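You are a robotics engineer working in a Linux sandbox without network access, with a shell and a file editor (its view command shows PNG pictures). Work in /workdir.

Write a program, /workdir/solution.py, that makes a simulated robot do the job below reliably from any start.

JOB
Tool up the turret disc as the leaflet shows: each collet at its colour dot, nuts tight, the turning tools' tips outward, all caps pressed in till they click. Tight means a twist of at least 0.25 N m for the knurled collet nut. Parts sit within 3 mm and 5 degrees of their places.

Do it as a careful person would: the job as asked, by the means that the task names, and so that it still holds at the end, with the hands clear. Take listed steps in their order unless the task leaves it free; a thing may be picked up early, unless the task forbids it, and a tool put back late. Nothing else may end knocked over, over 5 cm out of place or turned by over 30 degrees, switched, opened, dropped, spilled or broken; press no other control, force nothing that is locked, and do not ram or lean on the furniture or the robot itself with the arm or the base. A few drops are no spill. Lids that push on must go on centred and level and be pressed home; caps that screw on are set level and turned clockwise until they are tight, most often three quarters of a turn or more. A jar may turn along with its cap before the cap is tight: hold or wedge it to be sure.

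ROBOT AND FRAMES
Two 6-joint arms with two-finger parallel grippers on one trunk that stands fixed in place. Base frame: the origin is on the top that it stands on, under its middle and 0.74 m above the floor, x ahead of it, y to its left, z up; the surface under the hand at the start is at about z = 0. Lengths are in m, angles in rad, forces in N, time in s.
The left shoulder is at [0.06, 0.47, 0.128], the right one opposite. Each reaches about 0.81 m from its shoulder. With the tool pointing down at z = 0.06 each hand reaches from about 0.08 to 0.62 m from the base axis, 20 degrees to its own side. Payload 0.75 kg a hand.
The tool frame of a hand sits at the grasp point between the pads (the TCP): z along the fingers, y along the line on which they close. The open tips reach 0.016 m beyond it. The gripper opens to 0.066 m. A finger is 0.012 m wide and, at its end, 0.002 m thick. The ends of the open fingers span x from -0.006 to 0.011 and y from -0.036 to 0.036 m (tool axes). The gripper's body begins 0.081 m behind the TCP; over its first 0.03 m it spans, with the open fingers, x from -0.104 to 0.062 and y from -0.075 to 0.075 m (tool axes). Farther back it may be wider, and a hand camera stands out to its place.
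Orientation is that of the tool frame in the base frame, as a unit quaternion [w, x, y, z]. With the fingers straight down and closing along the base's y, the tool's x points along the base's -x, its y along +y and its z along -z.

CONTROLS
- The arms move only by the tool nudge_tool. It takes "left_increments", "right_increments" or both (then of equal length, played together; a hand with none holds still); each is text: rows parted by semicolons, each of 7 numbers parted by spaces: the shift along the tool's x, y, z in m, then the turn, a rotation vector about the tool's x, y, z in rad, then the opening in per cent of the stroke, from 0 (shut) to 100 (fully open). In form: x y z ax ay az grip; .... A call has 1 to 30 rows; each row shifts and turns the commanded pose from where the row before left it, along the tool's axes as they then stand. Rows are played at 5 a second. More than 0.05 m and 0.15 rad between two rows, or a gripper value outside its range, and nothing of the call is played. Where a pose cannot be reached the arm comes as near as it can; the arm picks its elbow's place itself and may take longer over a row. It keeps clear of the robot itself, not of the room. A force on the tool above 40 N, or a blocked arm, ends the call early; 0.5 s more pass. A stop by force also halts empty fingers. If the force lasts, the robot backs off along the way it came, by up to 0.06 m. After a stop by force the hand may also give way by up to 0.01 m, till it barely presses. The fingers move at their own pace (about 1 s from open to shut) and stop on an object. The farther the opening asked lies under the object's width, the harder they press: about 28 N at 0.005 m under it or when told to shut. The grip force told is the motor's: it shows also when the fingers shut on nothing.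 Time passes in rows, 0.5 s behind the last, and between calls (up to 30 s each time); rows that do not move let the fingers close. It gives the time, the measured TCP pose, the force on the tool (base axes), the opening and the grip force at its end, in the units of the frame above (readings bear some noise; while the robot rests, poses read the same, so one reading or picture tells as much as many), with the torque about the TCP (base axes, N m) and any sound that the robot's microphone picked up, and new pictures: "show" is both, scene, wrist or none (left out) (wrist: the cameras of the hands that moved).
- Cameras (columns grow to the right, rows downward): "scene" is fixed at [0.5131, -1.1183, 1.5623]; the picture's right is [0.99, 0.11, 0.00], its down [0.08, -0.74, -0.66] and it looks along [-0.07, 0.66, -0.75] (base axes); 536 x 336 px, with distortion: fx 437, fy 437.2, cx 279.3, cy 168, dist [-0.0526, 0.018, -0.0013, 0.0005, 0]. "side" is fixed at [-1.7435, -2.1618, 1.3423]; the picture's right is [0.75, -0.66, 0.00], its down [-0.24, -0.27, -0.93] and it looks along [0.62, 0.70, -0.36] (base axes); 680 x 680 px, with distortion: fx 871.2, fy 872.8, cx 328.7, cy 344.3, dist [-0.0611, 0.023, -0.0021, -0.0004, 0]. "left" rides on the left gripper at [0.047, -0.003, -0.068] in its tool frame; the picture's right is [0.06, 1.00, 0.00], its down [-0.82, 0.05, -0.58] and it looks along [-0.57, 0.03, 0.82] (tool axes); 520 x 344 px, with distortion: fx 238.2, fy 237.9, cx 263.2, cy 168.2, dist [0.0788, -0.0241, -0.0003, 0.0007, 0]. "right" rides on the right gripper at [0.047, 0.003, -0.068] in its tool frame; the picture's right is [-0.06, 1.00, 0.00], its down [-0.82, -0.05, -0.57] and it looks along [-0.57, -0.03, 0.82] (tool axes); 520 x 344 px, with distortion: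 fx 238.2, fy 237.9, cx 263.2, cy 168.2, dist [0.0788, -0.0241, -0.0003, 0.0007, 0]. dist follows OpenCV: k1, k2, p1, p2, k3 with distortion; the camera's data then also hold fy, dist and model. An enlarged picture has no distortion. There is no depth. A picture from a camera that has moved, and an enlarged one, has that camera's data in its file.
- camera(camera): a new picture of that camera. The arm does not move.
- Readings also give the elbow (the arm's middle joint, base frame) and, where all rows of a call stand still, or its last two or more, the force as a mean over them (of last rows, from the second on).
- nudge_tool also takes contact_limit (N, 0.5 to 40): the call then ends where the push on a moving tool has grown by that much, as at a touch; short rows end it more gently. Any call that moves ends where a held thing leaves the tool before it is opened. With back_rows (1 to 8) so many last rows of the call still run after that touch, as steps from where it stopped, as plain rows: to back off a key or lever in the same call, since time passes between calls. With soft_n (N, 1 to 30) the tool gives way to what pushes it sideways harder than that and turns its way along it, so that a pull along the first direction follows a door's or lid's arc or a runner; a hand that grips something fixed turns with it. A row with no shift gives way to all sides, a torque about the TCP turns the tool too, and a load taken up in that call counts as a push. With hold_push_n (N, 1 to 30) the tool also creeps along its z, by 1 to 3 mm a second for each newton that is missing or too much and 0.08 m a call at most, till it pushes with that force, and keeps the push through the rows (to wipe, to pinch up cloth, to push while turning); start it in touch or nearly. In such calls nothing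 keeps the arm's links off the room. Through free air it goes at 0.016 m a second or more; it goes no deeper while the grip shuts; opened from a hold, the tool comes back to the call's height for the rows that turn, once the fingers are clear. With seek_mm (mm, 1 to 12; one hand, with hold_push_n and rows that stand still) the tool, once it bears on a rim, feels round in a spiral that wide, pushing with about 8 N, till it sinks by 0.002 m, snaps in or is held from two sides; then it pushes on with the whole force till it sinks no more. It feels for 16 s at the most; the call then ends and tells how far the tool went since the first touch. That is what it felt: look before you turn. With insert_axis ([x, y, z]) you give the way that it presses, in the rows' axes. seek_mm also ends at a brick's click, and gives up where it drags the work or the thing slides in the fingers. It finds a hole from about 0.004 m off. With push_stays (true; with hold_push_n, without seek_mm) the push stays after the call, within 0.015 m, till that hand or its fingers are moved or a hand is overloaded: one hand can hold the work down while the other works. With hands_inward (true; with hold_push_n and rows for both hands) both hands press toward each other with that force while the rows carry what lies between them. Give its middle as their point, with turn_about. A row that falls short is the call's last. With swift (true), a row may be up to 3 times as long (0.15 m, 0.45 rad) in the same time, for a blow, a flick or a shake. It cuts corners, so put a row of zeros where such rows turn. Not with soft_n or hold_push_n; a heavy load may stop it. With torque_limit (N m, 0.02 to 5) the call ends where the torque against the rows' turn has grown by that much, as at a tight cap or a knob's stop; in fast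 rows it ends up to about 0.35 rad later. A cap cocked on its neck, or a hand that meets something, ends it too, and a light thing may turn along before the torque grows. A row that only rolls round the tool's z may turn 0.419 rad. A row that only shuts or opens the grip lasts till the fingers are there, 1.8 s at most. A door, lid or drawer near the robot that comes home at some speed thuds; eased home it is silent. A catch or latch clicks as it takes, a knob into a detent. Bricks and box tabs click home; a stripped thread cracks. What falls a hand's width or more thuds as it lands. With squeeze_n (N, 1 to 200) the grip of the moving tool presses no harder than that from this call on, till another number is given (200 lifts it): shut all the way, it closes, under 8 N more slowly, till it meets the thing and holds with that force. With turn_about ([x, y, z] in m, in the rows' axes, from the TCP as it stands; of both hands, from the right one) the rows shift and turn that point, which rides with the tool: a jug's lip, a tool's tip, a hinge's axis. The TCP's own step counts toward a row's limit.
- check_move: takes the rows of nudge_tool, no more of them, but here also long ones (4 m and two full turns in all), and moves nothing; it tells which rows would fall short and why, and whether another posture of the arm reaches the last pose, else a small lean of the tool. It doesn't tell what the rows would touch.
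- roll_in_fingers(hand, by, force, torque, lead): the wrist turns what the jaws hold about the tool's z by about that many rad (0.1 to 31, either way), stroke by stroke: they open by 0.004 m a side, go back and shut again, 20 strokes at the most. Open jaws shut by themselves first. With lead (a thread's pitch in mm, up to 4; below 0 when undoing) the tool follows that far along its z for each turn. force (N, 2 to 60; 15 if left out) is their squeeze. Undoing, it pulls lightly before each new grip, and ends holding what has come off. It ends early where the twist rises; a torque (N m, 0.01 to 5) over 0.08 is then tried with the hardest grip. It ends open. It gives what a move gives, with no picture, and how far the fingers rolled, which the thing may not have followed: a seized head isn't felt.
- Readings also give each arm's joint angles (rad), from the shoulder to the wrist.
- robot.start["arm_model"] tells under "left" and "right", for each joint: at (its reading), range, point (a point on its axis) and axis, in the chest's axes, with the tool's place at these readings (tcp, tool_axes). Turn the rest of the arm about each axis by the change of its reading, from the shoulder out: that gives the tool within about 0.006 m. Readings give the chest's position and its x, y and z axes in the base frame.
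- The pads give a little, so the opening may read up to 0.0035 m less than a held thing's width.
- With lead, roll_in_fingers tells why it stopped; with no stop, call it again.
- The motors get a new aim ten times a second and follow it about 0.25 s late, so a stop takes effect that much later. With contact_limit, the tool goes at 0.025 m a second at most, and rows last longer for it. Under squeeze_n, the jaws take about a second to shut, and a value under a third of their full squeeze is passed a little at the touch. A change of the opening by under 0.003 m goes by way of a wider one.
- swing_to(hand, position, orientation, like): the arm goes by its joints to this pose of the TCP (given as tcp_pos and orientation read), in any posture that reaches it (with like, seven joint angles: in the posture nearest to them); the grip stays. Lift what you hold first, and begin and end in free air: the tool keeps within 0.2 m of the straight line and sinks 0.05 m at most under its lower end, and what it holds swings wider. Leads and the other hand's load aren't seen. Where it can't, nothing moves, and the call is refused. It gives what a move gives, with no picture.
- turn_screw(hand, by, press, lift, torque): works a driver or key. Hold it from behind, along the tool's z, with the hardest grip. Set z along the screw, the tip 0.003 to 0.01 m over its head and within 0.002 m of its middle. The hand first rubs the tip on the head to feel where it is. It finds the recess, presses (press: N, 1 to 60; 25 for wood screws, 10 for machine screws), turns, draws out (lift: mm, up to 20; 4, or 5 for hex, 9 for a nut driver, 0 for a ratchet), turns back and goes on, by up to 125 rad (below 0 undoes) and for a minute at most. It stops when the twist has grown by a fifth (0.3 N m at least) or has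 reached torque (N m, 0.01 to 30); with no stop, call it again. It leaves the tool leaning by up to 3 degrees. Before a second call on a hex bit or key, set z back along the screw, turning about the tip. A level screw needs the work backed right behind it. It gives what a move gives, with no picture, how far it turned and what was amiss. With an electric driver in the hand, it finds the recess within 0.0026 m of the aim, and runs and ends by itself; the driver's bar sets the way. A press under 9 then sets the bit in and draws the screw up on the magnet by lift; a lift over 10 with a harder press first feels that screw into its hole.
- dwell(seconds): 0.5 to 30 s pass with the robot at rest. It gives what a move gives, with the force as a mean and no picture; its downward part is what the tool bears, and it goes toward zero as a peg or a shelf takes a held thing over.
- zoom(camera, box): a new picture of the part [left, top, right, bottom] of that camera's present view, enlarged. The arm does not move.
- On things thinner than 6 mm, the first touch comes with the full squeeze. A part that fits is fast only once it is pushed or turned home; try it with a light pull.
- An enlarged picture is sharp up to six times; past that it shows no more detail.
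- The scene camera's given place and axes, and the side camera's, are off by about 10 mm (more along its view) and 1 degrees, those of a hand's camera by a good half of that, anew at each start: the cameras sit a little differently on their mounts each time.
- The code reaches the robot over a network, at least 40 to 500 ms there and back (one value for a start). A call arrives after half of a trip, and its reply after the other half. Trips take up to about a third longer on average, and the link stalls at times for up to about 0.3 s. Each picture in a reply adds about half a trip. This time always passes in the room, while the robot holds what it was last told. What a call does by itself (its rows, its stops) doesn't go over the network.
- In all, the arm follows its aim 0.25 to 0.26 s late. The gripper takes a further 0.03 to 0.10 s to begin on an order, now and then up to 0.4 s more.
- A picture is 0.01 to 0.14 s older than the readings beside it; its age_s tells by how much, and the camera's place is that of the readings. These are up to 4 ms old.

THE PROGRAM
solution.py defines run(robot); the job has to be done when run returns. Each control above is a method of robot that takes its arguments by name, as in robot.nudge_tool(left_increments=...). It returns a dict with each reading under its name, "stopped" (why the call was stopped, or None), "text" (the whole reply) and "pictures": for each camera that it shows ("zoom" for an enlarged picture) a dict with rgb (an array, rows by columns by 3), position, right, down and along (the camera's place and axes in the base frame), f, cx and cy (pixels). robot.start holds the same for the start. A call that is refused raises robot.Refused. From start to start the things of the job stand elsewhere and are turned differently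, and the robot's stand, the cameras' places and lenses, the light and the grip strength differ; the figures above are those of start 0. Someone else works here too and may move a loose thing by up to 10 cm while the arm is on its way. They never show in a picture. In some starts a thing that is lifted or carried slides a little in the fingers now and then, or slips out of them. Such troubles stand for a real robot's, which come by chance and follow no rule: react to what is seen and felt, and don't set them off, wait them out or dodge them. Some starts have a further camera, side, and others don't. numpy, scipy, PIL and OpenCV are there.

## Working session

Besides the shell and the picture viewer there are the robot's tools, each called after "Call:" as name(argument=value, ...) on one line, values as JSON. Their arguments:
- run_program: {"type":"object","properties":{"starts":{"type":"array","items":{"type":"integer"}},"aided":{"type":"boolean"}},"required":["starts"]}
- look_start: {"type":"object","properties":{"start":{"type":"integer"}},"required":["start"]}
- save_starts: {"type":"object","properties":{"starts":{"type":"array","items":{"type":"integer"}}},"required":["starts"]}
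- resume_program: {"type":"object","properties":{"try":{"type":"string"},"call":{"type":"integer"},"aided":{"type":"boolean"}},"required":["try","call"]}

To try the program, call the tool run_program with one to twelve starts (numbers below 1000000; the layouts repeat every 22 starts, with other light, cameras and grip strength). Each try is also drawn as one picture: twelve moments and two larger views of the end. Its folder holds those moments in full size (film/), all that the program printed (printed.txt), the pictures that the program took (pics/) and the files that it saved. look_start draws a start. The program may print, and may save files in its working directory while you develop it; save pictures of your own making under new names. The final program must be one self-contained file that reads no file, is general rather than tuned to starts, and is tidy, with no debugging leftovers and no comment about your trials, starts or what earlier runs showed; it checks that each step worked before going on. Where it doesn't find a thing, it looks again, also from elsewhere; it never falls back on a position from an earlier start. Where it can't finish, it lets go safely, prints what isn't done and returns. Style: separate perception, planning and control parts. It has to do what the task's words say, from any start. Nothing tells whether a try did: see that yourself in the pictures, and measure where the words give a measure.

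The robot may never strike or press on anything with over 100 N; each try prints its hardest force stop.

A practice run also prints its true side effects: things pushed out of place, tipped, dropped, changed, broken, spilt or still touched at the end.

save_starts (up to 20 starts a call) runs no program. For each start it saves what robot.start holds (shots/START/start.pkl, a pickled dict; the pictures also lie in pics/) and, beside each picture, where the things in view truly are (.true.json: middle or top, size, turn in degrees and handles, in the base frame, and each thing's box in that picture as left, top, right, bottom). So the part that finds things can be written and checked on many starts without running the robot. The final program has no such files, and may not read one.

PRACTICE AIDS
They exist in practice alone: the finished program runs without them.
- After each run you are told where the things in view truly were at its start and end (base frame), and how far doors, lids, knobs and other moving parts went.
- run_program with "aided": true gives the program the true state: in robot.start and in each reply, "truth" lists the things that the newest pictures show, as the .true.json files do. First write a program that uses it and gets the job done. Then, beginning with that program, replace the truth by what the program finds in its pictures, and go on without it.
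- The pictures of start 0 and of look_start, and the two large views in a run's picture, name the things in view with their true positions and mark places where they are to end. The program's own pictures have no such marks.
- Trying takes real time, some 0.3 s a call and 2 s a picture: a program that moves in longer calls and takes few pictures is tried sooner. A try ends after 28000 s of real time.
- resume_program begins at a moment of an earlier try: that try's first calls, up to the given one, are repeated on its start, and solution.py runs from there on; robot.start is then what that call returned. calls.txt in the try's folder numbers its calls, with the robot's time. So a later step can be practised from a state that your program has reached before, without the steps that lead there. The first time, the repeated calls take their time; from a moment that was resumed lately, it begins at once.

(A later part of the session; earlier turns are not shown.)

```bash
cd /workdir && cat src/s_fitter.py src/t_job.py
```

```text
# =============================================================================
# Control: seating the parts
# =============================================================================

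class Fitter:
    """Does one step's work at the disc."""

    # Where each attempt aims, in millimetres off the seat as it is seen: along the fingers' width, and their stroke.
    PROBES = [(0.3, 0), (0.3, 0), (1.5, 0), (-1.1, 0), (0.3, 1.3), (0.3, -1.3), (2.6, 0), (-2.3, 0)]
    CAP_PUSH = 28
    FLUSH = 2.5
    SEEN = 0.3

    def __init__(self, crew, scout, handler, step):
        self.crew, self.world, self.scout, self.handler, self.step = crew, crew.world, scout, handler, step
        self.disc = self.world.all_of(DISC)[0]
        self.place = self.disc.frame @ step.place

    def fitted(self, kind):
        """The thing of a kind that is already fitted at this step's station, or None."""
        return next((thing for thing in self.world.all_of(kind)
                     if thing.fitted and np.linalg.norm((thing.frame - self.place)[:2, 3]) < 0.01), None)

    def sight_seat(self, arm):
        """The small motion from where the seat is held to be to where this hand sees it."""
        error = sight_fixed(self.world, arm.view(), self.disc, self.disc.frame).frame @ inverse(self.disc.frame)
        if self.step.seat is not DISC:
            seat = self.fitted(self.step.seat)
            view = arm.zoom(apply(seat.frame, seat.shape.corners[seat.shape.corners[:, 2] > 0.02]), 4)
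            fit = sight_fixed(self.world, view, seat, error @ seat.frame)
            if fit.support > self.SEEN:
                error = fit.frame @ inverse(seat.frame)
        return error

    def above(self, arm, target, height):
        """The tool's pose with the held part that many millimetres over the target."""
        return shift(z=height * MM) @ target @ inverse(arm.grip)

    def insert(self, hold):
        """Put the held part in its seat, unless it has moved so in the fingers that its way must be planned anew."""
        arm, step = self.crew.arm_for(hold), self.step
        thing, planned, clear = arm.held, arm.grip, step.entry + step.over + 15
        self.place = shift(z=(self.place - hold.frame)[2, 3]) @ hold.frame
        self.crew.go(arm, self.above(arm, self.place, clear + 2))
        snaps = self.crew.link.snaps
        for probe in self.PROBES:
            self.handler.check_grip(arm)
            if np.abs(apply(arm.grip, thing.shape.corners) - apply(planned, thing.shape.corners)).max() > 7 * MM:
                return
            if self.lower(arm, probe) or self.crew.link.snaps > snaps:
                break
            arm.glide(self.above(arm, self.place, clear), UP, step=0.016, give=0.02)
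        else:
            raise Trouble(f"the {thing.kind.name} does not go in")
        if step.kind in CAPS:
            self.press(arm, snaps)
        arm.relax()
        thing.frame = self.place
        self.handler.let_go(arm, hold.opening)
        if step.kind in CAPS:
            self.snap_in(arm, thing, snaps)
        elif self.inspect(arm, thing, step.proud) > step.proud + self.FLUSH:
            raise Trouble(f"the {thing.kind.name} has not gone all the way in")
        thing.frame, thing.fitted = self.place, True

    def lower(self, arm, probe):
        """Let the held part down into its seat, aiming off by the probe; whether it went in."""
        step, foot, across = self.step, arm.grip[:3, 3], arm.tool[:3, 1]
        target = shift(*(probe[0] * np.cross(across, UP) + probe[1] * across) * MM) @ self.sight_seat(arm) @ self.place

        def height():
            return (arm.held.frame - target)[2, 3] / MM

        if step.over and not arm.glide(self.above(arm, target, step.entry + 10), -UP, foot, 9 * MM, within=2 * MM):
            return False
        arm.glide(self.above(arm, target, step.entry), -UP, foot, 5 * MM, within=0.7 * MM)
        for stride in (5, 8, 8):
            depth = step.proud - 2 if stride > 5 else max(step.proud - 2, step.entry - 8)
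            arm.glide(self.above(arm, target, depth), -UP, foot, stride * MM, within=None)
            if not step.proud + 3.5 < height() < step.entry - 4:
                break
        return height() < max(step.proud + 3.5, min(step.entry - 8, 0.6 * step.entry))

    def press(self, arm, snaps):
        """Push straight down, harder and harder, until there is a click."""
        for _ in range(9):
            if self.crew.link.snaps > snaps or arm.force[2] > self.CAP_PUSH or not arm.nudge(-UP * 5 * MM):
                break

    def snap_in(self, arm, thing, snaps):
        """Press on a cap with shut fingers until it has clicked."""
        for _ in range(3):
            if self.crew.link.snaps > snaps:
                return
            self.inspect(arm, thing, self.step.proud)
            axes = arm.tool[:3, :3]
            tips = finger_shape(0).corners @ axes.T
            lowest = tips[tips[:, 2] < tips[:, 2].min() + 2 * MM].mean(axis=0)
            tool = pose(apply(thing.frame, (0, 0, thing.shape.bounds[1, 2])) - lowest, axes)
            arm.set_opening(0)
            arm.move([shift(z=0.02) @ tool], straight=True, speed=0.1)
            arm.glide(tool, -UP, step=6 * MM, within=MM)
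            self.press(arm, snaps)
            arm.glide(shift(z=0.03) @ tool, UP, step=0.016, give=0.02)
            arm.opening = arm.STROKE
            arm.move([tool @ shift(z=-BACK_OFF)], straight=True, speed=0.1)
        if self.crew.link.snaps == snaps:
            raise Trouble(f"the {thing.kind.name} does not click in")

    def inspect(self, arm, thing, expected):
        """Look that the part stands on its seat's axis; returns how many millimetres it is above its place."""
        top = shift(z=self.step.entry * MM * 0.5) @ self.place
        view = arm.zoom(np.vstack([apply(frame, thing.shape.corners * (1.3, 1.3, 1)) for frame in (self.place, top)]), 4)
        heights = [expected, *np.arange(0, self.step.entry + 3, 4)]
        fit, height = sight_seated(self.world, [view], thing, self.place, heights)
        if fit.support < self.SEEN or not -2.5 < height < self.step.proud + self.FLUSH:
            views = self.scout.close_ups([apply(self.place, thing.shape.middle)], 0.045, thing)
            fit, height = sight_seated(self.world, views, thing, self.place, heights)
        if fit.support < self.SEEN or height < -3.5:
            thing.fitted = False
            raise Trouble(f"the {thing.kind.name} is not in its seat", thing.middle)
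        thing.frame = fit.frame
        return height

    def tighten(self, nut):
        """Screw a nut down, stroke by stroke, until it resists."""
        chain, tools = plan_stroke([arm.chain for arm in self.crew.arms], Obstacles(self.world.bodies(nut)), self.place)
        if chain is None:
            raise Trouble("no hand gets at the nut")
        arm = next(arm for arm in self.crew.arms if arm.chain is chain)
        arm.opening = NUT_OPENING
        self.crew.go(arm, tools[0] @ shift(z=-BACK_OFF))
        height = self.inspect(arm, nut, self.step.proud)
        stops = tools[np.linspace(0, len(tools) - 1, len(tools) // 6 + 2).astype(int)]
        sweep = (len(tools) - 1) * STROKE_STEP
        arm.glide(shift(z=height * MM) @ tools[0], tools[0][:3, 2], PAD[:3, 3], within=1.2 * MM)
        for _ in range(math.ceil(32 / sweep)):
            arm.set_opening(0)
            height = max(0.0, height - NUT_LEAD * sweep / (2 * math.pi))
            reply = arm.move(list(shift(z=(height - 2) * MM) @ stops[1:]), straight=True, near=True, torque_limit=0.3)
            if reply["stopped"]:
                return arm, tools
            arm.set_opening(NUT_OPENING)
            arm.move(list(shift(z=height * MM) @ stops[-2::-1]), straight=True)
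        raise Trouble("the nut does not come tight")
# =============================================================================
# The job
# =============================================================================

class Job:
    ATTEMPTS = 16

    def __init__(self, crew):
        self.crew, self.world = crew, crew.world
        self.chains = [arm.chain for arm in crew.arms]
        self.scout, self.handler = Scout(crew), Handler(crew)
        self.holds = []   # what the hands are trying just now

    def router(self, step, thing):
        return Router(self.world, self.chains, step, thing, self.world.all_of(DISC)[0].frame @ step.place)

    def loose(self, kind):
        return [thing for thing in self.world.all_of(kind) if not thing.fitted]

    def fetch(self, step):
        """Pick up the part that can best be brought to the step's seat."""
        if not self.loose(step.kind):
            self.scout.hunt([step.kind] * (len(self.world.all_of(step.kind)) + 1), 4)
        routers = [self.router(step, thing) for thing in self.loose(step.kind)]
        if not routers:
            raise GiveUp(f"no {step.kind.name} was found")
        route, router = min(((router.direct(router.picks), router) for router in routers), key=lambda pair: pair[0].cost)
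        for other in routers:
            better = other.indirect(other.picks, route)
            if better is not route:
                route, router = better, other
        if route.cost == np.inf:
            route, router = min(((router.aside(router.picks), router) for router in routers), key=lambda pair: pair[0].cost)
        if route.cost == np.inf:
            raise Trouble(f"no hand can get at the {step.kind.name}", router.thing.middle)
        self.holds = [route.start]
        self.handler.pick(router.thing, route.start)

    def carry_on(self, fitter, arm):
        """Take the held part one leg further."""
        router = self.router(fitter.step, arm.held)
        sources = [InHand(arm.chain, arm.held.kind, arm.grasp._replace(frame=inverse(arm.grip)))]
        route = router.indirect(sources, router.direct(sources))
        if route.cost == np.inf:
            route = router.aside(sources)
        self.holds = [hold for hold in (route.end, route.taker) if hold.chain]
        if route.way == "seat":
            fitter.insert(route.end)
        elif route.way == "table":
            self.handler.set_down(route.end)
        elif route.way == "air":
            self.handler.hand_over(route.end, route.taker)
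        else:
            raise Trouble(f"there is no way on for the {arm.held.kind.name}")

    def advance(self, step):
        """Do the next piece of a step's work; returns whether the step is done."""
        fitter = Fitter(self.crew, self.scout, self.handler, step)
        thing, arm = fitter.fitted(step.kind), next((arm for arm in self.crew.arms if arm.held), None)
        self.holds = []
        if thing and step.kind is NUT:
            fitter.tighten(thing)
        elif arm:
            self.carry_on(fitter, arm)
        elif not thing:
            self.fetch(step)
        return thing is not None

    def recover(self, trouble):
        """Draw the hands clear, and look again where things may have changed."""
        self.world.setbacks += [hold.tool for hold in self.holds]
        self.holds = []
        for arm in sorted(self.crew.arms, key=lambda arm: arm.held is not None):
            self.handler.draw_clear(arm)
        if trouble.spot is not None:
            self.scout.look_again(trouble.spot)

    def do(self, step):
        self.world.setbacks, pending = [], None
        for _ in range(self.ATTEMPTS):
            try:
                if pending:
                    self.recover(pending)
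                pending = None
                if self.advance(step):
                    return
            except Trouble as trouble:
                print(f"{step}: {trouble}")
                pending = trouble
        raise GiveUp(f"{step} could not be fitted")
```

```bash
cd /workdir && cat src/a_geometry.py src/b_kinematics.py
```

```text
import copy
import itertools
import math
from collections import Counter
from functools import cached_property, lru_cache
from typing import NamedTuple

import cv2
import numpy as np
from scipy.optimize import linear_sum_assignment
from scipy.spatial import ConvexHull
from scipy.spatial.transform import Rotation

MM = 0.001
DEG = math.pi / 180
X_AXIS, Y_AXIS, UP = np.eye(3)
POINTING_DOWN = np.diag([-1.0, 1, -1, 1])


# =============================================================================
# Geometry
# =============================================================================

def unit(v):
    v = np.asarray(v, float)
    return v / np.maximum(np.linalg.norm(v, axis=-1, keepdims=True), 1e-12)


def rot(vector):
    """Rotation matrix of a rotation vector."""
    return cv2.Rodrigues(np.asarray(vector, float))[0]


def rotvec(matrix):
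    return Rotation.from_matrix(matrix).as_rotvec()


def pose(position=(0, 0, 0), axes=np.eye(3)):
    frame = np.eye(4)
    frame[:3, :3] = axes
    frame[:3, 3] = position
    return frame


def shift(x=0.0, y=0.0, z=0.0):
    return pose((x, y, z))


def turn(axis, angle):
    return pose(axes=rot(np.asarray(axis, float) * angle))


def twist(values):
    """Pose from a shift and a rotation vector."""
    return pose(values[:3], rot(values[3:6]))


def untwist(frame):
    return np.concatenate([frame[:3, 3], rotvec(frame[:3, :3])])


def inverse(frame):
    return pose(-frame[:3, :3].T @ frame[:3, 3], frame[:3, :3].T)


def adjoint(frame):
    """Takes a small twist given in the frame to the same motion given in its parent."""
    axes = frame[:3, :3]
    return np.block([[axes, np.cross(frame[:3, 3], axes, axisb=0, axisc=0)], [np.zeros((3, 3)), axes]])


def apply(frame, points):
    return np.asarray(points) @ frame[:3, :3].T + frame[:3, 3]


def angle_between(a, b):
    return math.acos(np.clip(unit(a) @ unit(b), -1, 1))


def wrap(angle, period=2 * math.pi):
    return (angle + period / 2) % period - period / 2


def ramp(value, start, end):
    """0 up to start, then growing with the square to 1 at end."""
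    return np.maximum((value - start) / (end - start), 0) ** 2


def blend(a, b, share):
    """The pose that lies a share of the way along the straight line from a to b."""
    return a @ twist(untwist(inverse(a) @ b) * share)


def swing(a, b):
    """Smallest rotation that takes direction a to direction b."""
    axis = np.cross(unit(a), unit(b))
    if np.linalg.norm(axis) < 1e-9:
        axis = np.cross(a, X_AXIS if abs(unit(a)[0]) < 0.9 else Y_AXIS)
    return rot(unit(axis) * angle_between(a, b))


def heading(frame):
    return math.atan2(frame[1, 0], frame[0, 0])


def rectangle(half_x, half_y, corner=0.0):
    """Anticlockwise outline, with its corners cut off if asked."""
    x, y, c = half_x, half_y, corner
    if not corner:
        return np.array([(x, y), (-x, y), (-x, -y), (x, -y)])
    return np.array([(x, y - c), (x - c, y), (c - x, y), (-x, y - c),
                     (-x, c - y), (c - x, -y), (x - c, -y), (x, c - y)])


def regular(sides, apothem):
    angles = (np.arange(sides) + 0.5) * 2 * math.pi / sides
    return np.column_stack([np.cos(angles), np.sin(angles)]) * apothem / math.cos(math.pi / sides)


class Solid:
    """A convex piece of a body: its faces' planes, and points along its edges."""

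    def __init__(self, corners, colour, spacing):
        hull = ConvexHull(corners)
        planes = np.unique(np.round(hull.equations, 6), axis=0)
        self.normals, self.offsets = planes[:, :3], -planes[:, 3]
        self.corners = corners[hull.vertices]
        self.colour = colour
        skin = [self.corners]
        for face, (ends, beside) in enumerate(zip(hull.simplices, hull.neighbors)):
            for k, other in enumerate(beside):
                if other > face and hull.equations[face, :3] @ hull.equations[other, :3] < 0.999:
                    a, b = corners[np.delete(ends, k)]
                    skin.append(np.linspace(a, b, int(np.linalg.norm(b - a) / spacing) + 2)[1:-1])
        self.skin = np.vstack(skin)


class Shape:
    """A body as convex solids plus points along the edges that a camera can see.

    The builders take millimetres; everything stored is in metres.
    """

    def __init__(self, spacing=2.0):
        self.spacing = spacing
        self.edges = np.zeros((0, 13))   # point, tangent, the two faces' normals, weight
        self.cones = []                  # round faces, whose outline depends on the view
        self.solids = []
        self.colour = "steel"

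    def in_colour(self, colour):
        """Set the colour of the solids that are added next."""
        self.colour = colour
        return self

    def _add(self, points, tangents, normal_a, normal_b, weight):
        columns = np.broadcast_arrays(points * MM, tangents, normal_a, normal_b)
        rows = np.hstack(columns + (np.full((len(points), 1), weight),))
        self.edges = np.vstack([self.edges, rows])

    def line(self, start, end, normal_a, normal_b, weight=1.0):
        start, end = np.asarray(start, float), np.asarray(end, float)
        count = max(1, round(np.linalg.norm(end - start) / self.spacing))
        steps = (np.arange(count)[:, None] + 0.5) / count
        self._add(start + steps * (end - start), unit(end - start), unit(normal_a), unit(normal_b), weight)
        return self

    def outline(self, corners, z, weight=1.0):
        """A polygon drawn on, or cut into, an upward face."""
        for a, b in zip(corners, np.roll(corners, -1, axis=0)):
            self.line((*a, z), (*b, z), UP, UP, weight)
        return self

    def circle(self, radius, z, centre=(0, 0), faces=((0, 1), (0, 1)), weight=1.0):
        """A ring edge; faces gives the (radial, axial) normals on its two sides."""
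        count = max(16, round(2 * math.pi * radius / self.spacing))
        angles = np.arange(count) * 2 * math.pi / count
        radial = np.column_stack([np.cos(angles), np.sin(angles), np.zeros(count)])
        normals = [unit(radial * out + UP * up) for out, up in faces]
        self._add(radial * radius + (*centre, z), np.cross(UP, radial), *normals, weight)
        return self

    def solid(self, corners):
        self.solids.append(Solid(np.asarray(corners, float) * MM, self.colour, 1.5 * self.spacing * MM))
        return self

    def box(self, xs, ys, zs):
        return self.solid(list(itertools.product(xs, ys, zs)))

    def prism(self, corners, bottom, top, weight=1.0, foot=1.0):
        corners = np.asarray(corners, float)
        following = np.roll(corners, -1, axis=0)
        sides = unit(np.cross(np.pad(following - corners, ((0, 0), (0, 1))), UP))
        for i, (a, b) in enumerate(zip(corners, following)):
            self.line((*a, top), (*b, top), UP, sides[i], weight)
            if foot:
                self.line((*a, bottom), (*b, bottom), -UP, sides[i], weight * foot)
            self.line((*a, bottom), (*a, top), sides[i - 1], sides[i], weight)
        return self.solid([(*c, z) for c in corners for z in (bottom, top)])

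    def lathe(self, profile, centre=(0, 0), weight=1.0):
        """A convex turned body; profile lists (radius, z) from the bottom up."""
        profile = np.asarray(profile, float)
        steps = np.diff(profile, axis=0)
        normals = np.vstack([(0, -1), unit(steps[:, ::-1] * (1, -1)), (0, 1)])
        for i, (radius, z) in enumerate(profile):
            self.circle(radius, z, centre, normals[i:i + 2], weight)
        for a, b, normal in zip(profile, profile[1:], normals[1:]):
            count = round(np.linalg.norm(b - a) / self.spacing)
            if count:
                along = a + (np.arange(count)[:, None] + 0.5) / count * (b - a)
                self.cones.append((along * MM, normal, np.array([*centre, 0]) * MM, weight))
        ring = regular(16, 0.99)
        return self.solid([(*(c * radius + centre), z) for radius, z in profile for c in ring])

    @cached_property
    def corners(self):
        return np.vstack([solid.corners for solid in self.solids])

    @cached_property
    def skin(self):
        return np.vstack([solid.skin for solid in self.solids])

    @cached_property
    def bounds(self):
        return np.array([self.corners.min(axis=0), self.corners.max(axis=0)])

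    @cached_property
    def middle(self):
        return self.bounds.mean(axis=0)

    @cached_property
    def radius(self):
        return np.linalg.norm(self.corners - self.middle, axis=1).max()

    def hides(self, points, eye, margin=0.0):
        """Whether the body, grown by margin, lies between the eye and each point."""
        rays = eye - points
        lengths = np.linalg.norm(rays, axis=1)
        rays = rays / lengths[:, None]
        hidden = np.zeros(len(points), bool)
        for solid in self.solids:
            slope = solid.normals @ rays.T
            slope[np.abs(slope) < 1e-9] = 1e-9
            reach = (solid.offsets[:, None] + margin - solid.normals @ points.T) / slope
            enter = np.where(slope < 0, reach, 0).max(axis=0, initial=0)
            leave = np.where(slope > 0, reach, lengths).min(axis=0)
            leave = np.minimum(leave, lengths)
            hidden |= leave - enter > 1.5 * MM
        return hidden

    @cached_property
    def planes(self):
        """All solids' planes, padded to the same number for each."""
        most = max(len(solid.offsets) for solid in self.solids)
        return np.array([np.resize(np.column_stack([solid.normals, solid.offsets]), (most, 4)) for solid in self.solids])

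    def distance_to(self, points):
        """About how far each point is from the body; negative inside."""
        return (self.planes[..., :3] @ points.T - self.planes[..., 3:]).max(axis=1).min(axis=0)

    def seen_from(self, eye):
        """Points, tangents and weights of the edges that are visible from the eye."""
        sight = unit(eye - self.edges[:, :3])
        facing = np.maximum((sight * self.edges[:, 6:9]).sum(1), (sight * self.edges[:, 9:12]).sum(1))
        rows = [self.edges[facing > 0.03][:, [0, 1, 2, 3, 4, 5, 12]]]
        for along, (out, up), centre, weight in self.cones:
            x, y, z = eye - centre
            radius, height = along[0]
            cosine = (out * radius - up * (z - height)) / (out * math.hypot(x, y) + 1e-12)
            if abs(cosine) < 1:
                for angle in math.atan2(y, x) + np.array([1, -1]) * math.acos(cosine):
                    radial = np.array([math.cos(angle), math.sin(angle), 0])
                    points = centre + along[:, :1] * radial + along[:, 1:] * UP
                    rows.append(np.hstack([points, np.tile([*(out * UP - up * radial), weight], (len(points), 1))]))
        rows = np.vstack(rows)
        rows = rows[~self.hides(rows[:, :3], eye)]
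        return rows[:, :3], rows[:, 3:6], rows[:, 6]
# =============================================================================
# Geometry: the arms
# =============================================================================

class Chain:
    """One arm's kinematics, and the calibration that turns readings into true poses."""

    # Joint offsets, joint sag per N m, then the camera's shift and turn on its mount.
    ERROR_SPREAD = np.array([1 * DEG, 0.5 * DEG, 0.5 * DEG, 3 * DEG, 2 * DEG, 3 * DEG]
                            + [0.001 * DEG, 0.05 * DEG, 0.1 * DEG, 0.3 * DEG, 0.3 * DEG, 0.3 * DEG]
                            + [4 * MM, 4 * MM, 8 * MM, 0.5 * DEG, 0.5 * DEG, 0.5 * DEG])

    def __init__(self, start, side):
        model = start["arm_model"][side]
        joints = [0, 1, 3, 4, 5, 6]
        points = np.array(model["point"])[joints] + start["chest position"]
        mirror = math.copysign(1, model["axis"][0][2])
        self.side = side
        self.signs = np.array([mirror, 1, 1, mirror, 1, mirror])
        self.limits = np.sort(np.array(model["range"])[joints] * self.signs[:, None], axis=1)
        self.shoulder = points[1]
        self.upper = np.linalg.norm(points[2] - points[1])
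        self.fore = np.linalg.norm(points[4] - points[2])
        self.hand = np.linalg.norm(np.add(model["tcp"], start["chest position"]) - points[4])
        elbow = points[2] - points[1]
        outward = rot(UP * mirror * model["at"][0]) @ X_AXIS
        self.crank = math.atan2(elbow @ outward, elbow[2]) - model["at"][1]
        self.mount = inverse(self.read_tool(start)) @ View(start["pictures"][side]).frame
        self.errors = np.zeros(len(self.ERROR_SPREAD))
        self.calibrated = False
        self.camera_gains = np.ones(3, np.float32)

    def read_tool(self, reply):
        w, x, y, z = reply[self.side + "_orientation"]
        return pose(reply[self.side + "_tcp_pos"], Rotation.from_quat([x, y, z, w]).as_matrix())

    def read_joints(self, reply):
        return np.delete(reply[self.side + "_joint angles"], 2) * self.signs

    def links(self, q):
        """A point on each joint's axis, the axes, and the tool's pose."""
        yawed = rot(UP * q[0])
        elbow = self.shoulder + yawed @ rot(Y_AXIS * (q[1] + self.crank))[:, 2] * self.upper
        fore = yawed @ rot(Y_AXIS * (q[1] + q[2]))
        wrist = elbow + fore[:, 2] * self.fore
        rolled = fore @ rot(UP * q[3])
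        tool = rolled @ rot(Y_AXIS * q[4]) @ rot(UP * q[5])
        points = np.array([self.shoulder, self.shoulder, elbow, wrist, wrist, wrist])
        axes = np.array([UP, yawed[:, 1], yawed[:, 1], fore[:, 2], rolled[:, 1], tool[:, 2]])
        return points, axes, pose(wrist + tool[:, 2] * self.hand, tool)

    def stretch(self, tools):
        """How far the wrist is from the shoulder, as a share of the straight arm."""
        wrists = tools[..., :3, 3] - tools[..., :3, 2] * self.hand - self.shoulder
        return np.linalg.norm(wrists, axis=-1) / (self.upper + self.fore)

    def joints_for(self, tools):
        """Joint angles for one or many poses, elbow up and wrist unflipped; the nearest if out of reach."""
        x, y, z = np.moveaxis(tools[..., :3, 3] - tools[..., :3, 2] * self.hand - self.shoulder, -1, 0)
        span = np.clip(self.stretch(tools), 0.02, 1 - 1e-6) * (self.upper + self.fore)
        slope = np.arctan2(np.hypot(x, y), z)
        upper = slope - np.arccos((span ** 2 + self.upper ** 2 - self.fore ** 2) / (2 * span * self.upper))
        fore = slope + np.arccos((span ** 2 + self.fore ** 2 - self.upper ** 2) / (2 * span * self.fore))
        yaw = np.arctan2(y, x)
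        across = np.stack([-np.sin(yaw), np.cos(yaw), 0 * yaw], axis=-1)
        along = np.stack([np.cos(yaw) * np.sin(fore), np.sin(yaw) * np.sin(fore), np.cos(fore)], axis=-1)
        wrist = np.stack([np.cross(across, along), across, along], axis=-2) @ tools[..., :3, :3]
        return np.stack([yaw, upper - self.crank, fore - upper + self.crank,
                         np.arctan2(wrist[..., 1, 2], wrist[..., 0, 2]), np.arccos(np.clip(wrist[..., 2, 2], -1, 1)),
                         np.arctan2(wrist[..., 2, 1], -wrist[..., 2, 0])], axis=-1)

    def strain(self, tools):
        """How awkward each pose is for the arm; infinite where it should not go."""
        q, stretch = self.joints_for(tools), self.stretch(tools)
        inside = ((q > self.limits[:, 0] + 0.12) & (q < self.limits[:, 1] - 0.12)).all(axis=-1)
        possible = inside & (stretch < 0.98) & (q[..., 4] > 14 * DEG) & (np.abs(q[..., 0]) < 2.2)
        cost = (ramp(stretch, 0.91, 0.98) * 2 + ramp(q[..., 4], 40 * DEG, 14 * DEG) * 2
                + ramp(np.abs(q[..., 3]), 0.8, 2.9) * 2 + ramp(np.abs(q[..., 5]), 0.5, 2.9) * 0.6)
        return np.where(possible, cost, np.inf)

    def correction(self, q, errors):
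        """The motion, in the base frame, from the pose that is read to the true one."""
        points, axes, tool = self.links(q)
        shoulder, elbow, wrist = points[1:4]
        centres = np.array([shoulder, 0.4 * shoulder + 0.6 * elbow, 0.65 * elbow + 0.35 * wrist,
                            0.15 * elbow + 0.85 * wrist, 0.75 * wrist + 0.25 * tool[:3, 3],
                            apply(tool, (-0.01, 0, -0.09))])
        weights = np.array([0, 7.7, 3.1, 4.0, 2.0, 6.4])
        carried = np.cumsum(weights[::-1])[::-1, None]
        moments = np.cumsum((centres * weights[:, None])[::-1], axis=0)[::-1] - points * carried
        torques = moments[:, 0] * axes[:, 1] - moments[:, 1] * axes[:, 0]
        motion = np.eye(4)
        for point, axis, angle in zip(points, axes, errors[:6] + errors[6:12] * torques):
            turned = rot(axis * angle)
            motion = motion @ pose(point - turned @ point, turned)
        return motion

    def true_tool(self, read, q):
        return self.correction(q, self.errors) @ read

    def true_mount(self, errors=None):
        return self.mount @ twist((self.errors if errors is None else errors)[12:])

    def true_camera(self, read, q, errors=None):
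        errors = self.errors if errors is None else errors
        return self.correction(q, errors) @ read @ twist(errors[12:])

    def reading_for(self, true):
        """The pose that must be read for the tool to be truly at the given one."""
        read = true
        for _ in range(3):
            read = inverse(self.correction(self.joints_for(read), self.errors)) @ true
        return read
```

```bash
cd /workdir && cat src/d_catalogue.py src/g_world.py
```

```text
# =============================================================================
# The job's things (sizes in millimetres, each part from its foot up)
# =============================================================================

HUB_HEIGHT = 8.5
DISC_LEVEL = 59.8
COLLET_STATIONS = {"red": 2, "yellow": 4, "green": 7}


def station(number, radius=101.7, height=0.0):
    """A station's place on the disc's face, with x pointing outward."""
    return turn(UP, (number - 1) * 45 * DEG) @ shift(radius * MM, 0, height * MM)


def dot(colour):
    return station(COLLET_STATIONS[colour], 46, HUB_HEIGHT)


def disc_shape():
    shape = Shape(4.0).in_colour("grey").prism(regular(8, 133.2), -40, 0, foot=0)
    shape.prism(regular(8, 78), 0, HUB_HEIGHT, foot=0).circle(21, HUB_HEIGHT)
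    shape.spacing = 2.5
    for number in range(1, 9):
        shape.circle(10.2, 0, station(number)[:2, 3] / MM)
    for colour in COLLET_STATIONS:
        shape.circle(8.6, HUB_HEIGHT, dot(colour)[:2, 3] / MM, weight=2)
    return shape


def plate_shape():
    shape = Shape(4.0).in_colour("white").prism(rectangle(78.6, 118.9), -36.5, 0, foot=0.3)
    for centre in itertools.product((-42.1, 42.1), (-82.2, 0, 82.2)):
        shape.circle(10.5, 0, centre)
    return shape


def leaflet_shape():
    shape, face = Shape(8.0).in_colour("white"), (-260, 0, 143)
    corners = np.array([(0, -210, 0), (0, 210, 0), (143, 210, 260), (143, -210, 260)])
    for a, b in zip(corners, np.roll(corners, -1, axis=0)):
        shape.line(a, b, face, face)
    return shape.solid([*corners, (195, -210, 0), (195, 210, 0)])


def mast_shape():
    shape = Shape(6.0).in_colour("grey").lathe([(52, 0), (52, 45)]).in_colour("black").lathe([(45, 45), (34, 115)])
    return shape.solid([(x + back, y, z) for back, z, size in ((0, 100, 22), (-190, 700, 60)) for x, y in regular(8, size)])


def arm_base_shape():
    shape = Shape(5.0).in_colour("black").prism(regular(8, 100), 0, 8).lathe([(66, 8), (63, 80)])
    return shape.lathe([(52, 80), (45, 150)]).box((-185, -60), (-55, 55), (0, 62))


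PAD_X = 3.0 * MM
TIP_Z = 16.0 * MM
PAD = shift(PAD_X, 0, TIP_Z - 5 * MM)


@lru_cache(maxsize=None)
def finger_shape(gap):
    """Both fingers in the tool's frame; the edges are those that the camera sees of open ones."""
    shape = Shape(2.0).in_colour("black")
    tip = [(8.1, 0, 16), (8.1, 1.7, 16), (-1.7, 0, 16), (-1.7, 1.7, 16)]
    middle = [(18.9, 3, -29), (18.9, 15.2, -29), (-9.5, 0, -29), (-9.5, 14, -29)]
    root = [(26, 4, -68), (26, 21, -68), (-16, 0, -68), (-16, 21, -68)]
    for side in (1, -1):
        a, b, c = ((np.array(ring) + (0, gap / 2, 0)) * (1, side, 1) for ring in (tip, middle, root))
        shape.line(a[1], b[1], -UP, -UP).line(a[2], b[2], -UP, -UP)
        shape.line(a[0], a[2], -UP, -UP, 4).line(a[0], a[1], -UP, -UP, 4)
        shape.solid([*a, *b]).solid([*b, *c])
    return shape


@lru_cache(maxsize=None)
def hand_shape(gap):
    """The room that the whole hand takes, a little more than it looks."""
    shape = Shape(5.0).box((-26, 33), (-79, 79), (-109, -66)).box((20, 66), (-22, 22), (-100, -61))
    shape.box((-119, -50), (-31, 31), (-146, -84)).box((-60, 39), (-39, 39), (-235, -95))
    shape.spacing = 2.0
    rings = [((8.1, -2), 1.7, 16), ((22, -25), 27, -45), ((26, -26), 30, -68)]
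    for side in (1, -1):
        shape.solid([(x, side * (gap / 2 + y), z) for xs, thickness, z in rings for x in xs for y in (0, thickness)])
    return shape


def cap_shape(colour, stem, neck, head, top, bevel):
    shape = Shape(2.0).in_colour(colour).lathe([(stem, 0), (stem, neck)])
    return shape.lathe([(head, neck), (head, top - bevel), (head - bevel, top)])


def holder_shape(colour):
    shape = Shape(2.5).lathe([(9, 0), (9, 32)], weight=0.5)
    return shape.in_colour(colour).prism(rectangle(23, 23, 2.5), 32, 50)


def collet_shape(colour, mouth):
    shape = Shape(1.5).lathe([(9.5, 0), (12.5, 23.8)], weight=0.5)
    return shape.in_colour(colour).lathe([(12.5, 23.8), (12.5, 33.2), (11.55, 35)]).circle(mouth, 35)


def drill_shape(colour, radius, length, point):
    shape = Shape(2.0).in_colour(colour).lathe([(radius, 0), (radius, length - point)])
    return shape.solid([(x, y, length - point) for x, y in regular(8, radius * 0.9)] + [(0, 0, length)])


def nut_shape():
    shape = Shape(2.0).in_colour("black").lathe([(20.5, 0), (20.5, 25.1), (19.7, 26)])
    return shape.circle(9.2, 26).circle(16, 0, faces=((0, -1), (0, -1)))


def turning_tool_shape(colour, insert):
    shape = Shape(1.5).in_colour(colour).box((-6, 6), (-6, 6), (0, 66)).box((0, 13.5), (-6, 6), (54, 66))
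    corners = np.array([(-6, 0, 0), (6, 0, 0), (6, 0, 54), (13.5, 0, 54), (13.5, 0, 66), (-6, 0, 66)])
    faces, side = [-UP, X_AXIS, -UP, X_AXIS, UP, -X_AXIS], 6 * Y_AXIS
    for i, (a, b) in enumerate(zip(corners, np.roll(corners, -1, axis=0))):
        shape.line(a + side, b + side, faces[i], side).line(a - side, b - side, faces[i], -side)
        shape.line(a - side, a + side, faces[i - 1], faces[i])
    return shape.in_colour("gold").prism(insert, 66, 70).circle(1.9, 70, (11.7, 0), weight=0.5)


class Band(NamedTuple):
    """A stretch of a part's axis that the fingers can take: round, or flat on `sides` sides."""
    bottom: float
    top: float
    width: float
    sides: int = 0
    cost: float = 0.0


class Kind:
    """A sort of thing.

    symmetry is how often it looks the same in a turn about its axis (0: always).
    rests lists the (tilt, spin) in degrees at which it can lie on a level surface.
    """

    def __init__(self, name, shape, colour, symmetry, rests=((0, 0),), bands=(), level=None):
        self.name, self.shape, self.colour, self.symmetry, self.bands = name, shape, colour, symmetry, bands
        self.rests = []
        for tilt, spin in rests:
            tipped = turn(Y_AXIS, tilt * DEG) @ turn(UP, spin * DEG)
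            x, y, _ = apply(tipped, shape.middle)
            height = -apply(tipped, shape.corners)[:, 2].min() if level is None else level
            self.rests.append(shift(-x, -y, height) @ tipped)
        self.level = self.rests[0][2, 3]
        self.stands = np.ptp(shape.corners[shape.corners[:, 2] < MM, 0]) > 15 * MM or len(rests) == 1
        self.free_rests = self.rests if self.stands else self.rests[1:]

    def twins(self, frame, round_count=24):
        """The poses that look the same as the given one."""
        count = self.symmetry or round_count
        return np.array([frame @ turn(UP, 2 * math.pi * k / count) for k in range(count)])

    def headings(self, rest, step):
        """The turns about the vertical that give different looks to a resting pose."""
        upright = abs(rest[2, 2]) > 0.99
        if upright and not self.symmetry:
            return [0.0]
        return np.arange(0, 2 * math.pi / (self.symmetry if upright else 1) - 1e-6, step)


def tilts(*angles):
    return [(angle, 0) for angle in angles]


DISC = Kind("disc", disc_shape(), "grey", 1, level=DISC_LEVEL * MM)
PLATE = Kind("plate", plate_shape(), "white", 2)
RACK = Kind("rack", Shape(3.0).in_colour("white").prism(rectangle(60.1, 117.9), -29, 0, foot=0.3), "white", 2)
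LEAFLET = Kind("leaflet", leaflet_shape(), "white", 1)
MAST = Kind("mast", mast_shape(), "black", 1)
ARM_BASE = Kind("arm base", arm_base_shape(), "black", 1)

BLUE_CAP = Kind("blue cap", cap_shape("blue", 8.8, 13.5, 16, 24.1, 1.55), "blue", 0,
                tilts(0, 62.6, 90, 180), [Band(13.5, 22.5, 32), Band(0, 13.5, 18, cost=1)])
ORANGE_CAP = Kind("orange cap", cap_shape("orange", 19.9, 10.4, 26, 22.8, 2.1), "orange", 0,
                  tilts(0, 60, 90, 180), [Band(10.4, 21, 52), Band(0, 10.4, 39.8, cost=1)])
CAPS = (BLUE_CAP, ORANGE_CAP)
FLANGE, SHANK = Band(32, 50, 46, 4), Band(0, 32, 18, cost=3)
COLLET_HOLDER = Kind("collet holder", holder_shape("steel").lathe([(16, 50), (16, 73), (15.1, 74)]).circle(13, 74),
                     "steel", 4,
                     tilts(0, 66.4, 90, 108, 180), [FLANGE, Band(50, 73, 32, cost=1.5), SHANK])
TURNING_HOLDER = Kind("turning holder", holder_shape("black").prism(rectangle(16, 16), 50, 74).outline(rectangle(7.2, 7.2), 74),
                      "black", 4, tilts(0, 66.4, 90, 106, 180), [FLANGE, Band(50, 74, 32, 4), SHANK])
COLLETS = {colour: Kind(colour + " collet", collet_shape(colour, mouth), colour, 0, tilts(0, 86, 180),
                        [Band(22, 34, 25), Band(0, 20, 22.5, cost=2)])
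           for colour, mouth in (("red", 5.2), ("yellow", 6.2), ("green", 7.2))}
SPOT_DRILL = Kind("spot drill", drill_shape("gold", 4, 66, 4), "gold", 0, tilts(0, 90), [Band(0, 62, 8)])
TWIST_DRILL = Kind("twist drill", drill_shape("black", 5, 76, 3), "black", 0, tilts(0, 90), [Band(0, 73, 10)])
REAMER = Kind("reamer", drill_shape("steel", 6, 74, 1), "steel", 0, tilts(0, 90), [Band(0, 73, 12)])
NUT = Kind("nut", nut_shape(), "black", 0, tilts(0, 90, 180), [Band(0, 25, 41.5)])
NUT_OPENING = 54
NUT_LEAD = 1.7
TOOL_RESTS = [(0, 0), (90, 90), (90, -90), (90, 180), (76, 0)]
TOOL_BANDS = [Band(0, 65, 12, 4)]
FACING_TOOL = Kind("facing tool", turning_tool_shape("black", [(23.1, 0), (12, 5.7), (1.9, 0), (12, -5.7)]), "black", 1,
                   TOOL_RESTS, TOOL_BANDS)
THREADING_TOOL = Kind("threading tool", turning_tool_shape("steel", [(21.5, 0), (7.2, 5.9), (7.2, -5.9)]), "steel", 1,
                      TOOL_RESTS, TOOL_BANDS)

# The rack has one row of holes for the collets and one for the tools: where a thing's foot is in each.
RACK_ROWS = [(tuple(COLLETS.values()), [shift(-33 * MM, y * MM, -9 * MM) for y in (-75, 0, 75)]),
             ((SPOT_DRILL, TWIST_DRILL, REAMER, FACING_TOOL, THREADING_TOOL),
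              [shift(32.5 * MM, y * MM, -25 * MM) for y in (-96, -48, 0, 48, 96)])]
RACKED = [kind for row, _ in RACK_ROWS for kind in row]


class Step(NamedTuple):
    """One part's fitting: its station (0: the middle), and its foot's height above the disc there.

    entry is how far it is let in, and proud how much of that is left when its own weight has done its part;
    over is how far before that it is already passing round something.
    """
    kind: Kind
    number: int
    height: float
    entry: float
    proud: float = 0.0
    seat: Kind = DISC
    over: float = 0.0

    @property
    def place(self):
        return station(self.number, height=self.height) if self.number else shift(z=self.height * MM)

    def __str__(self):
        return f"the {self.kind.name} " + (f"at station {self.number}" if self.number else "in the middle")


DRILLS = {"green": REAMER, "yellow": TWIST_DRILL, "red": SPOT_DRILL}
STEPS = ([Step(ORANGE_CAP, 0, 0, 8.5, 2)]
         + [Step(BLUE_CAP, number, -11, 11, 2) for number in (3, 6, 8)]
         + [Step(COLLET_HOLDER, number, -32, 32) for number in (4, 2, 7)]
         + [Step(TURNING_HOLDER, number, -32, 32) for number in (5, 1)]
         + [Step(COLLETS[colour], COLLET_STATIONS[colour], 18.4, 24, 0, COLLET_HOLDER) for colour in COLLETS]
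         + [Step(DRILLS[colour], COLLET_STATIONS[colour], 18, 35.4, 0, COLLETS[colour]) for colour in COLLETS]
         + [Step(NUT, number, 31, 17, 5.5, COLLET_HOLDER, 49) for number in (7, 4, 2)]
         + [Step(FACING_TOOL, 1, 18, 24, 0, TURNING_HOLDER), Step(THREADING_TOOL, 5, 18, 24, 0, TURNING_HOLDER)])
PARTS = [step.kind for step in STEPS]
# =============================================================================
# Perception: what is where
# =============================================================================

class Thing:
    def __init__(self, kind, frame):
        self.kind = kind
        self.shape = kind.shape
        self.frame = frame
        self.fitted = False   # whether it is in its place on the disc

    @property
    def middle(self):
        return apply(self.frame, self.shape.middle)


class World:
    CELL = 5 * MM

    def __init__(self, chains):
        self.things = [Thing(MAST, np.eye(4))] + [Thing(ARM_BASE, shift(*chain.shoulder[:2])) for chain in chains]
        self.grid = np.stack(np.meshgrid(np.arange(-0.2, 0.9, self.CELL), np.arange(-0.8, 0.95, self.CELL), [0.0],
                                         indexing="ij"), axis=-1)[:, :, 0]
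        self.setbacks = []   # tool poses at which the present step has gone wrong
        self.on_table = (self.grid[..., 0] > -0.06) & (np.abs(self.grid[..., 1] - 0.1) < 0.7)

    def add(self, kind, frame):
        self.things.append(Thing(kind, frame))
        return self.things[-1]

    def all_of(self, kind):
        return [thing for thing in self.things if thing.kind is kind]

    def bodies(self, *apart_from):
        """(shape, pose) of the things, the large ones first."""
        things = sorted(self.things, key=lambda thing: -thing.shape.radius)
        return [(thing.shape, thing.frame) for thing in things if thing not in apart_from]

    def rack_round(self, frame):
        """The rack, if a thing at this pose stands in one of its holes."""
        for rack in self.all_of(RACK):
            if frame[2, 2] > 0.95 and rack.shape.distance_to(apply(inverse(rack.frame), [frame[:3, 3] + UP * 4 * MM])) < -2 * MM:
                return rack
        return None

    def has_room(self, shape, frame):
        """Whether a shape could be at this pose without lying inside a known thing."""
        core = apply(frame, shape.middle + 0.75 * (np.vstack([shape.corners, shape.middle]) - shape.middle))
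        return all(other.distance_to(apply(inverse(place), core)).min() > -2 * MM
                   for other, place in self.bodies(self.rack_round(frame)))

    def ground(self, points):
        """The height of the level surface that a thing would rest on at each point."""
        heights = np.zeros(points.shape[:-1])
        for thing in self.things:
            if thing.kind in (DISC, PLATE, RACK, ARM_BASE):
                local = apply(inverse(thing.frame), points)[..., :2]
                for solid in thing.shape.solids:
                    walls = np.abs(solid.normals[:, 2]) < 0.5
                    inside = (local @ solid.normals[walls, :2].T < solid.offsets[walls]).all(axis=-1)
                    heights = np.where(inside, np.maximum(heights, solid.corners[:, 2].max() + thing.frame[2, 3]), heights)
        return heights

    def mosaic(self, views, maps, points):
        """The mean of the views' maps at the points, nearer views counting more; NaN marks no evidence."""
        total, weights = np.zeros(points.shape[:2]), np.full(points.shape[:2], 1.0)
        for view, values in zip(views, maps):
            spots = apply(inverse(view.frame), points)
            values = np.where(view.blocked, np.nan, values).astype(np.float32)
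            seen = cv2.remap(values, view.project(spots).astype(np.float32), None, cv2.INTER_NEAREST, borderValue=np.nan)
            weight = (np.isfinite(seen) & (spots[..., 2] > 0.03)) * (0.6 / np.linalg.norm(spots, axis=-1)) ** 4
            total += weight * np.nan_to_num(seen)
            weights += weight
        return total / weights

    def find_table(self, views):
        teal = self.mosaic(views, [view.colours["table"] for view in views], self.grid) > 0.4
        teal = cv2.morphologyEx(teal.astype(np.uint8), cv2.MORPH_OPEN, np.ones((7, 7)))
        self.on_table = cv2.fillConvexPoly(teal.copy(), cv2.convexHull(cv2.findNonZero(teal)), 1) > 0
```

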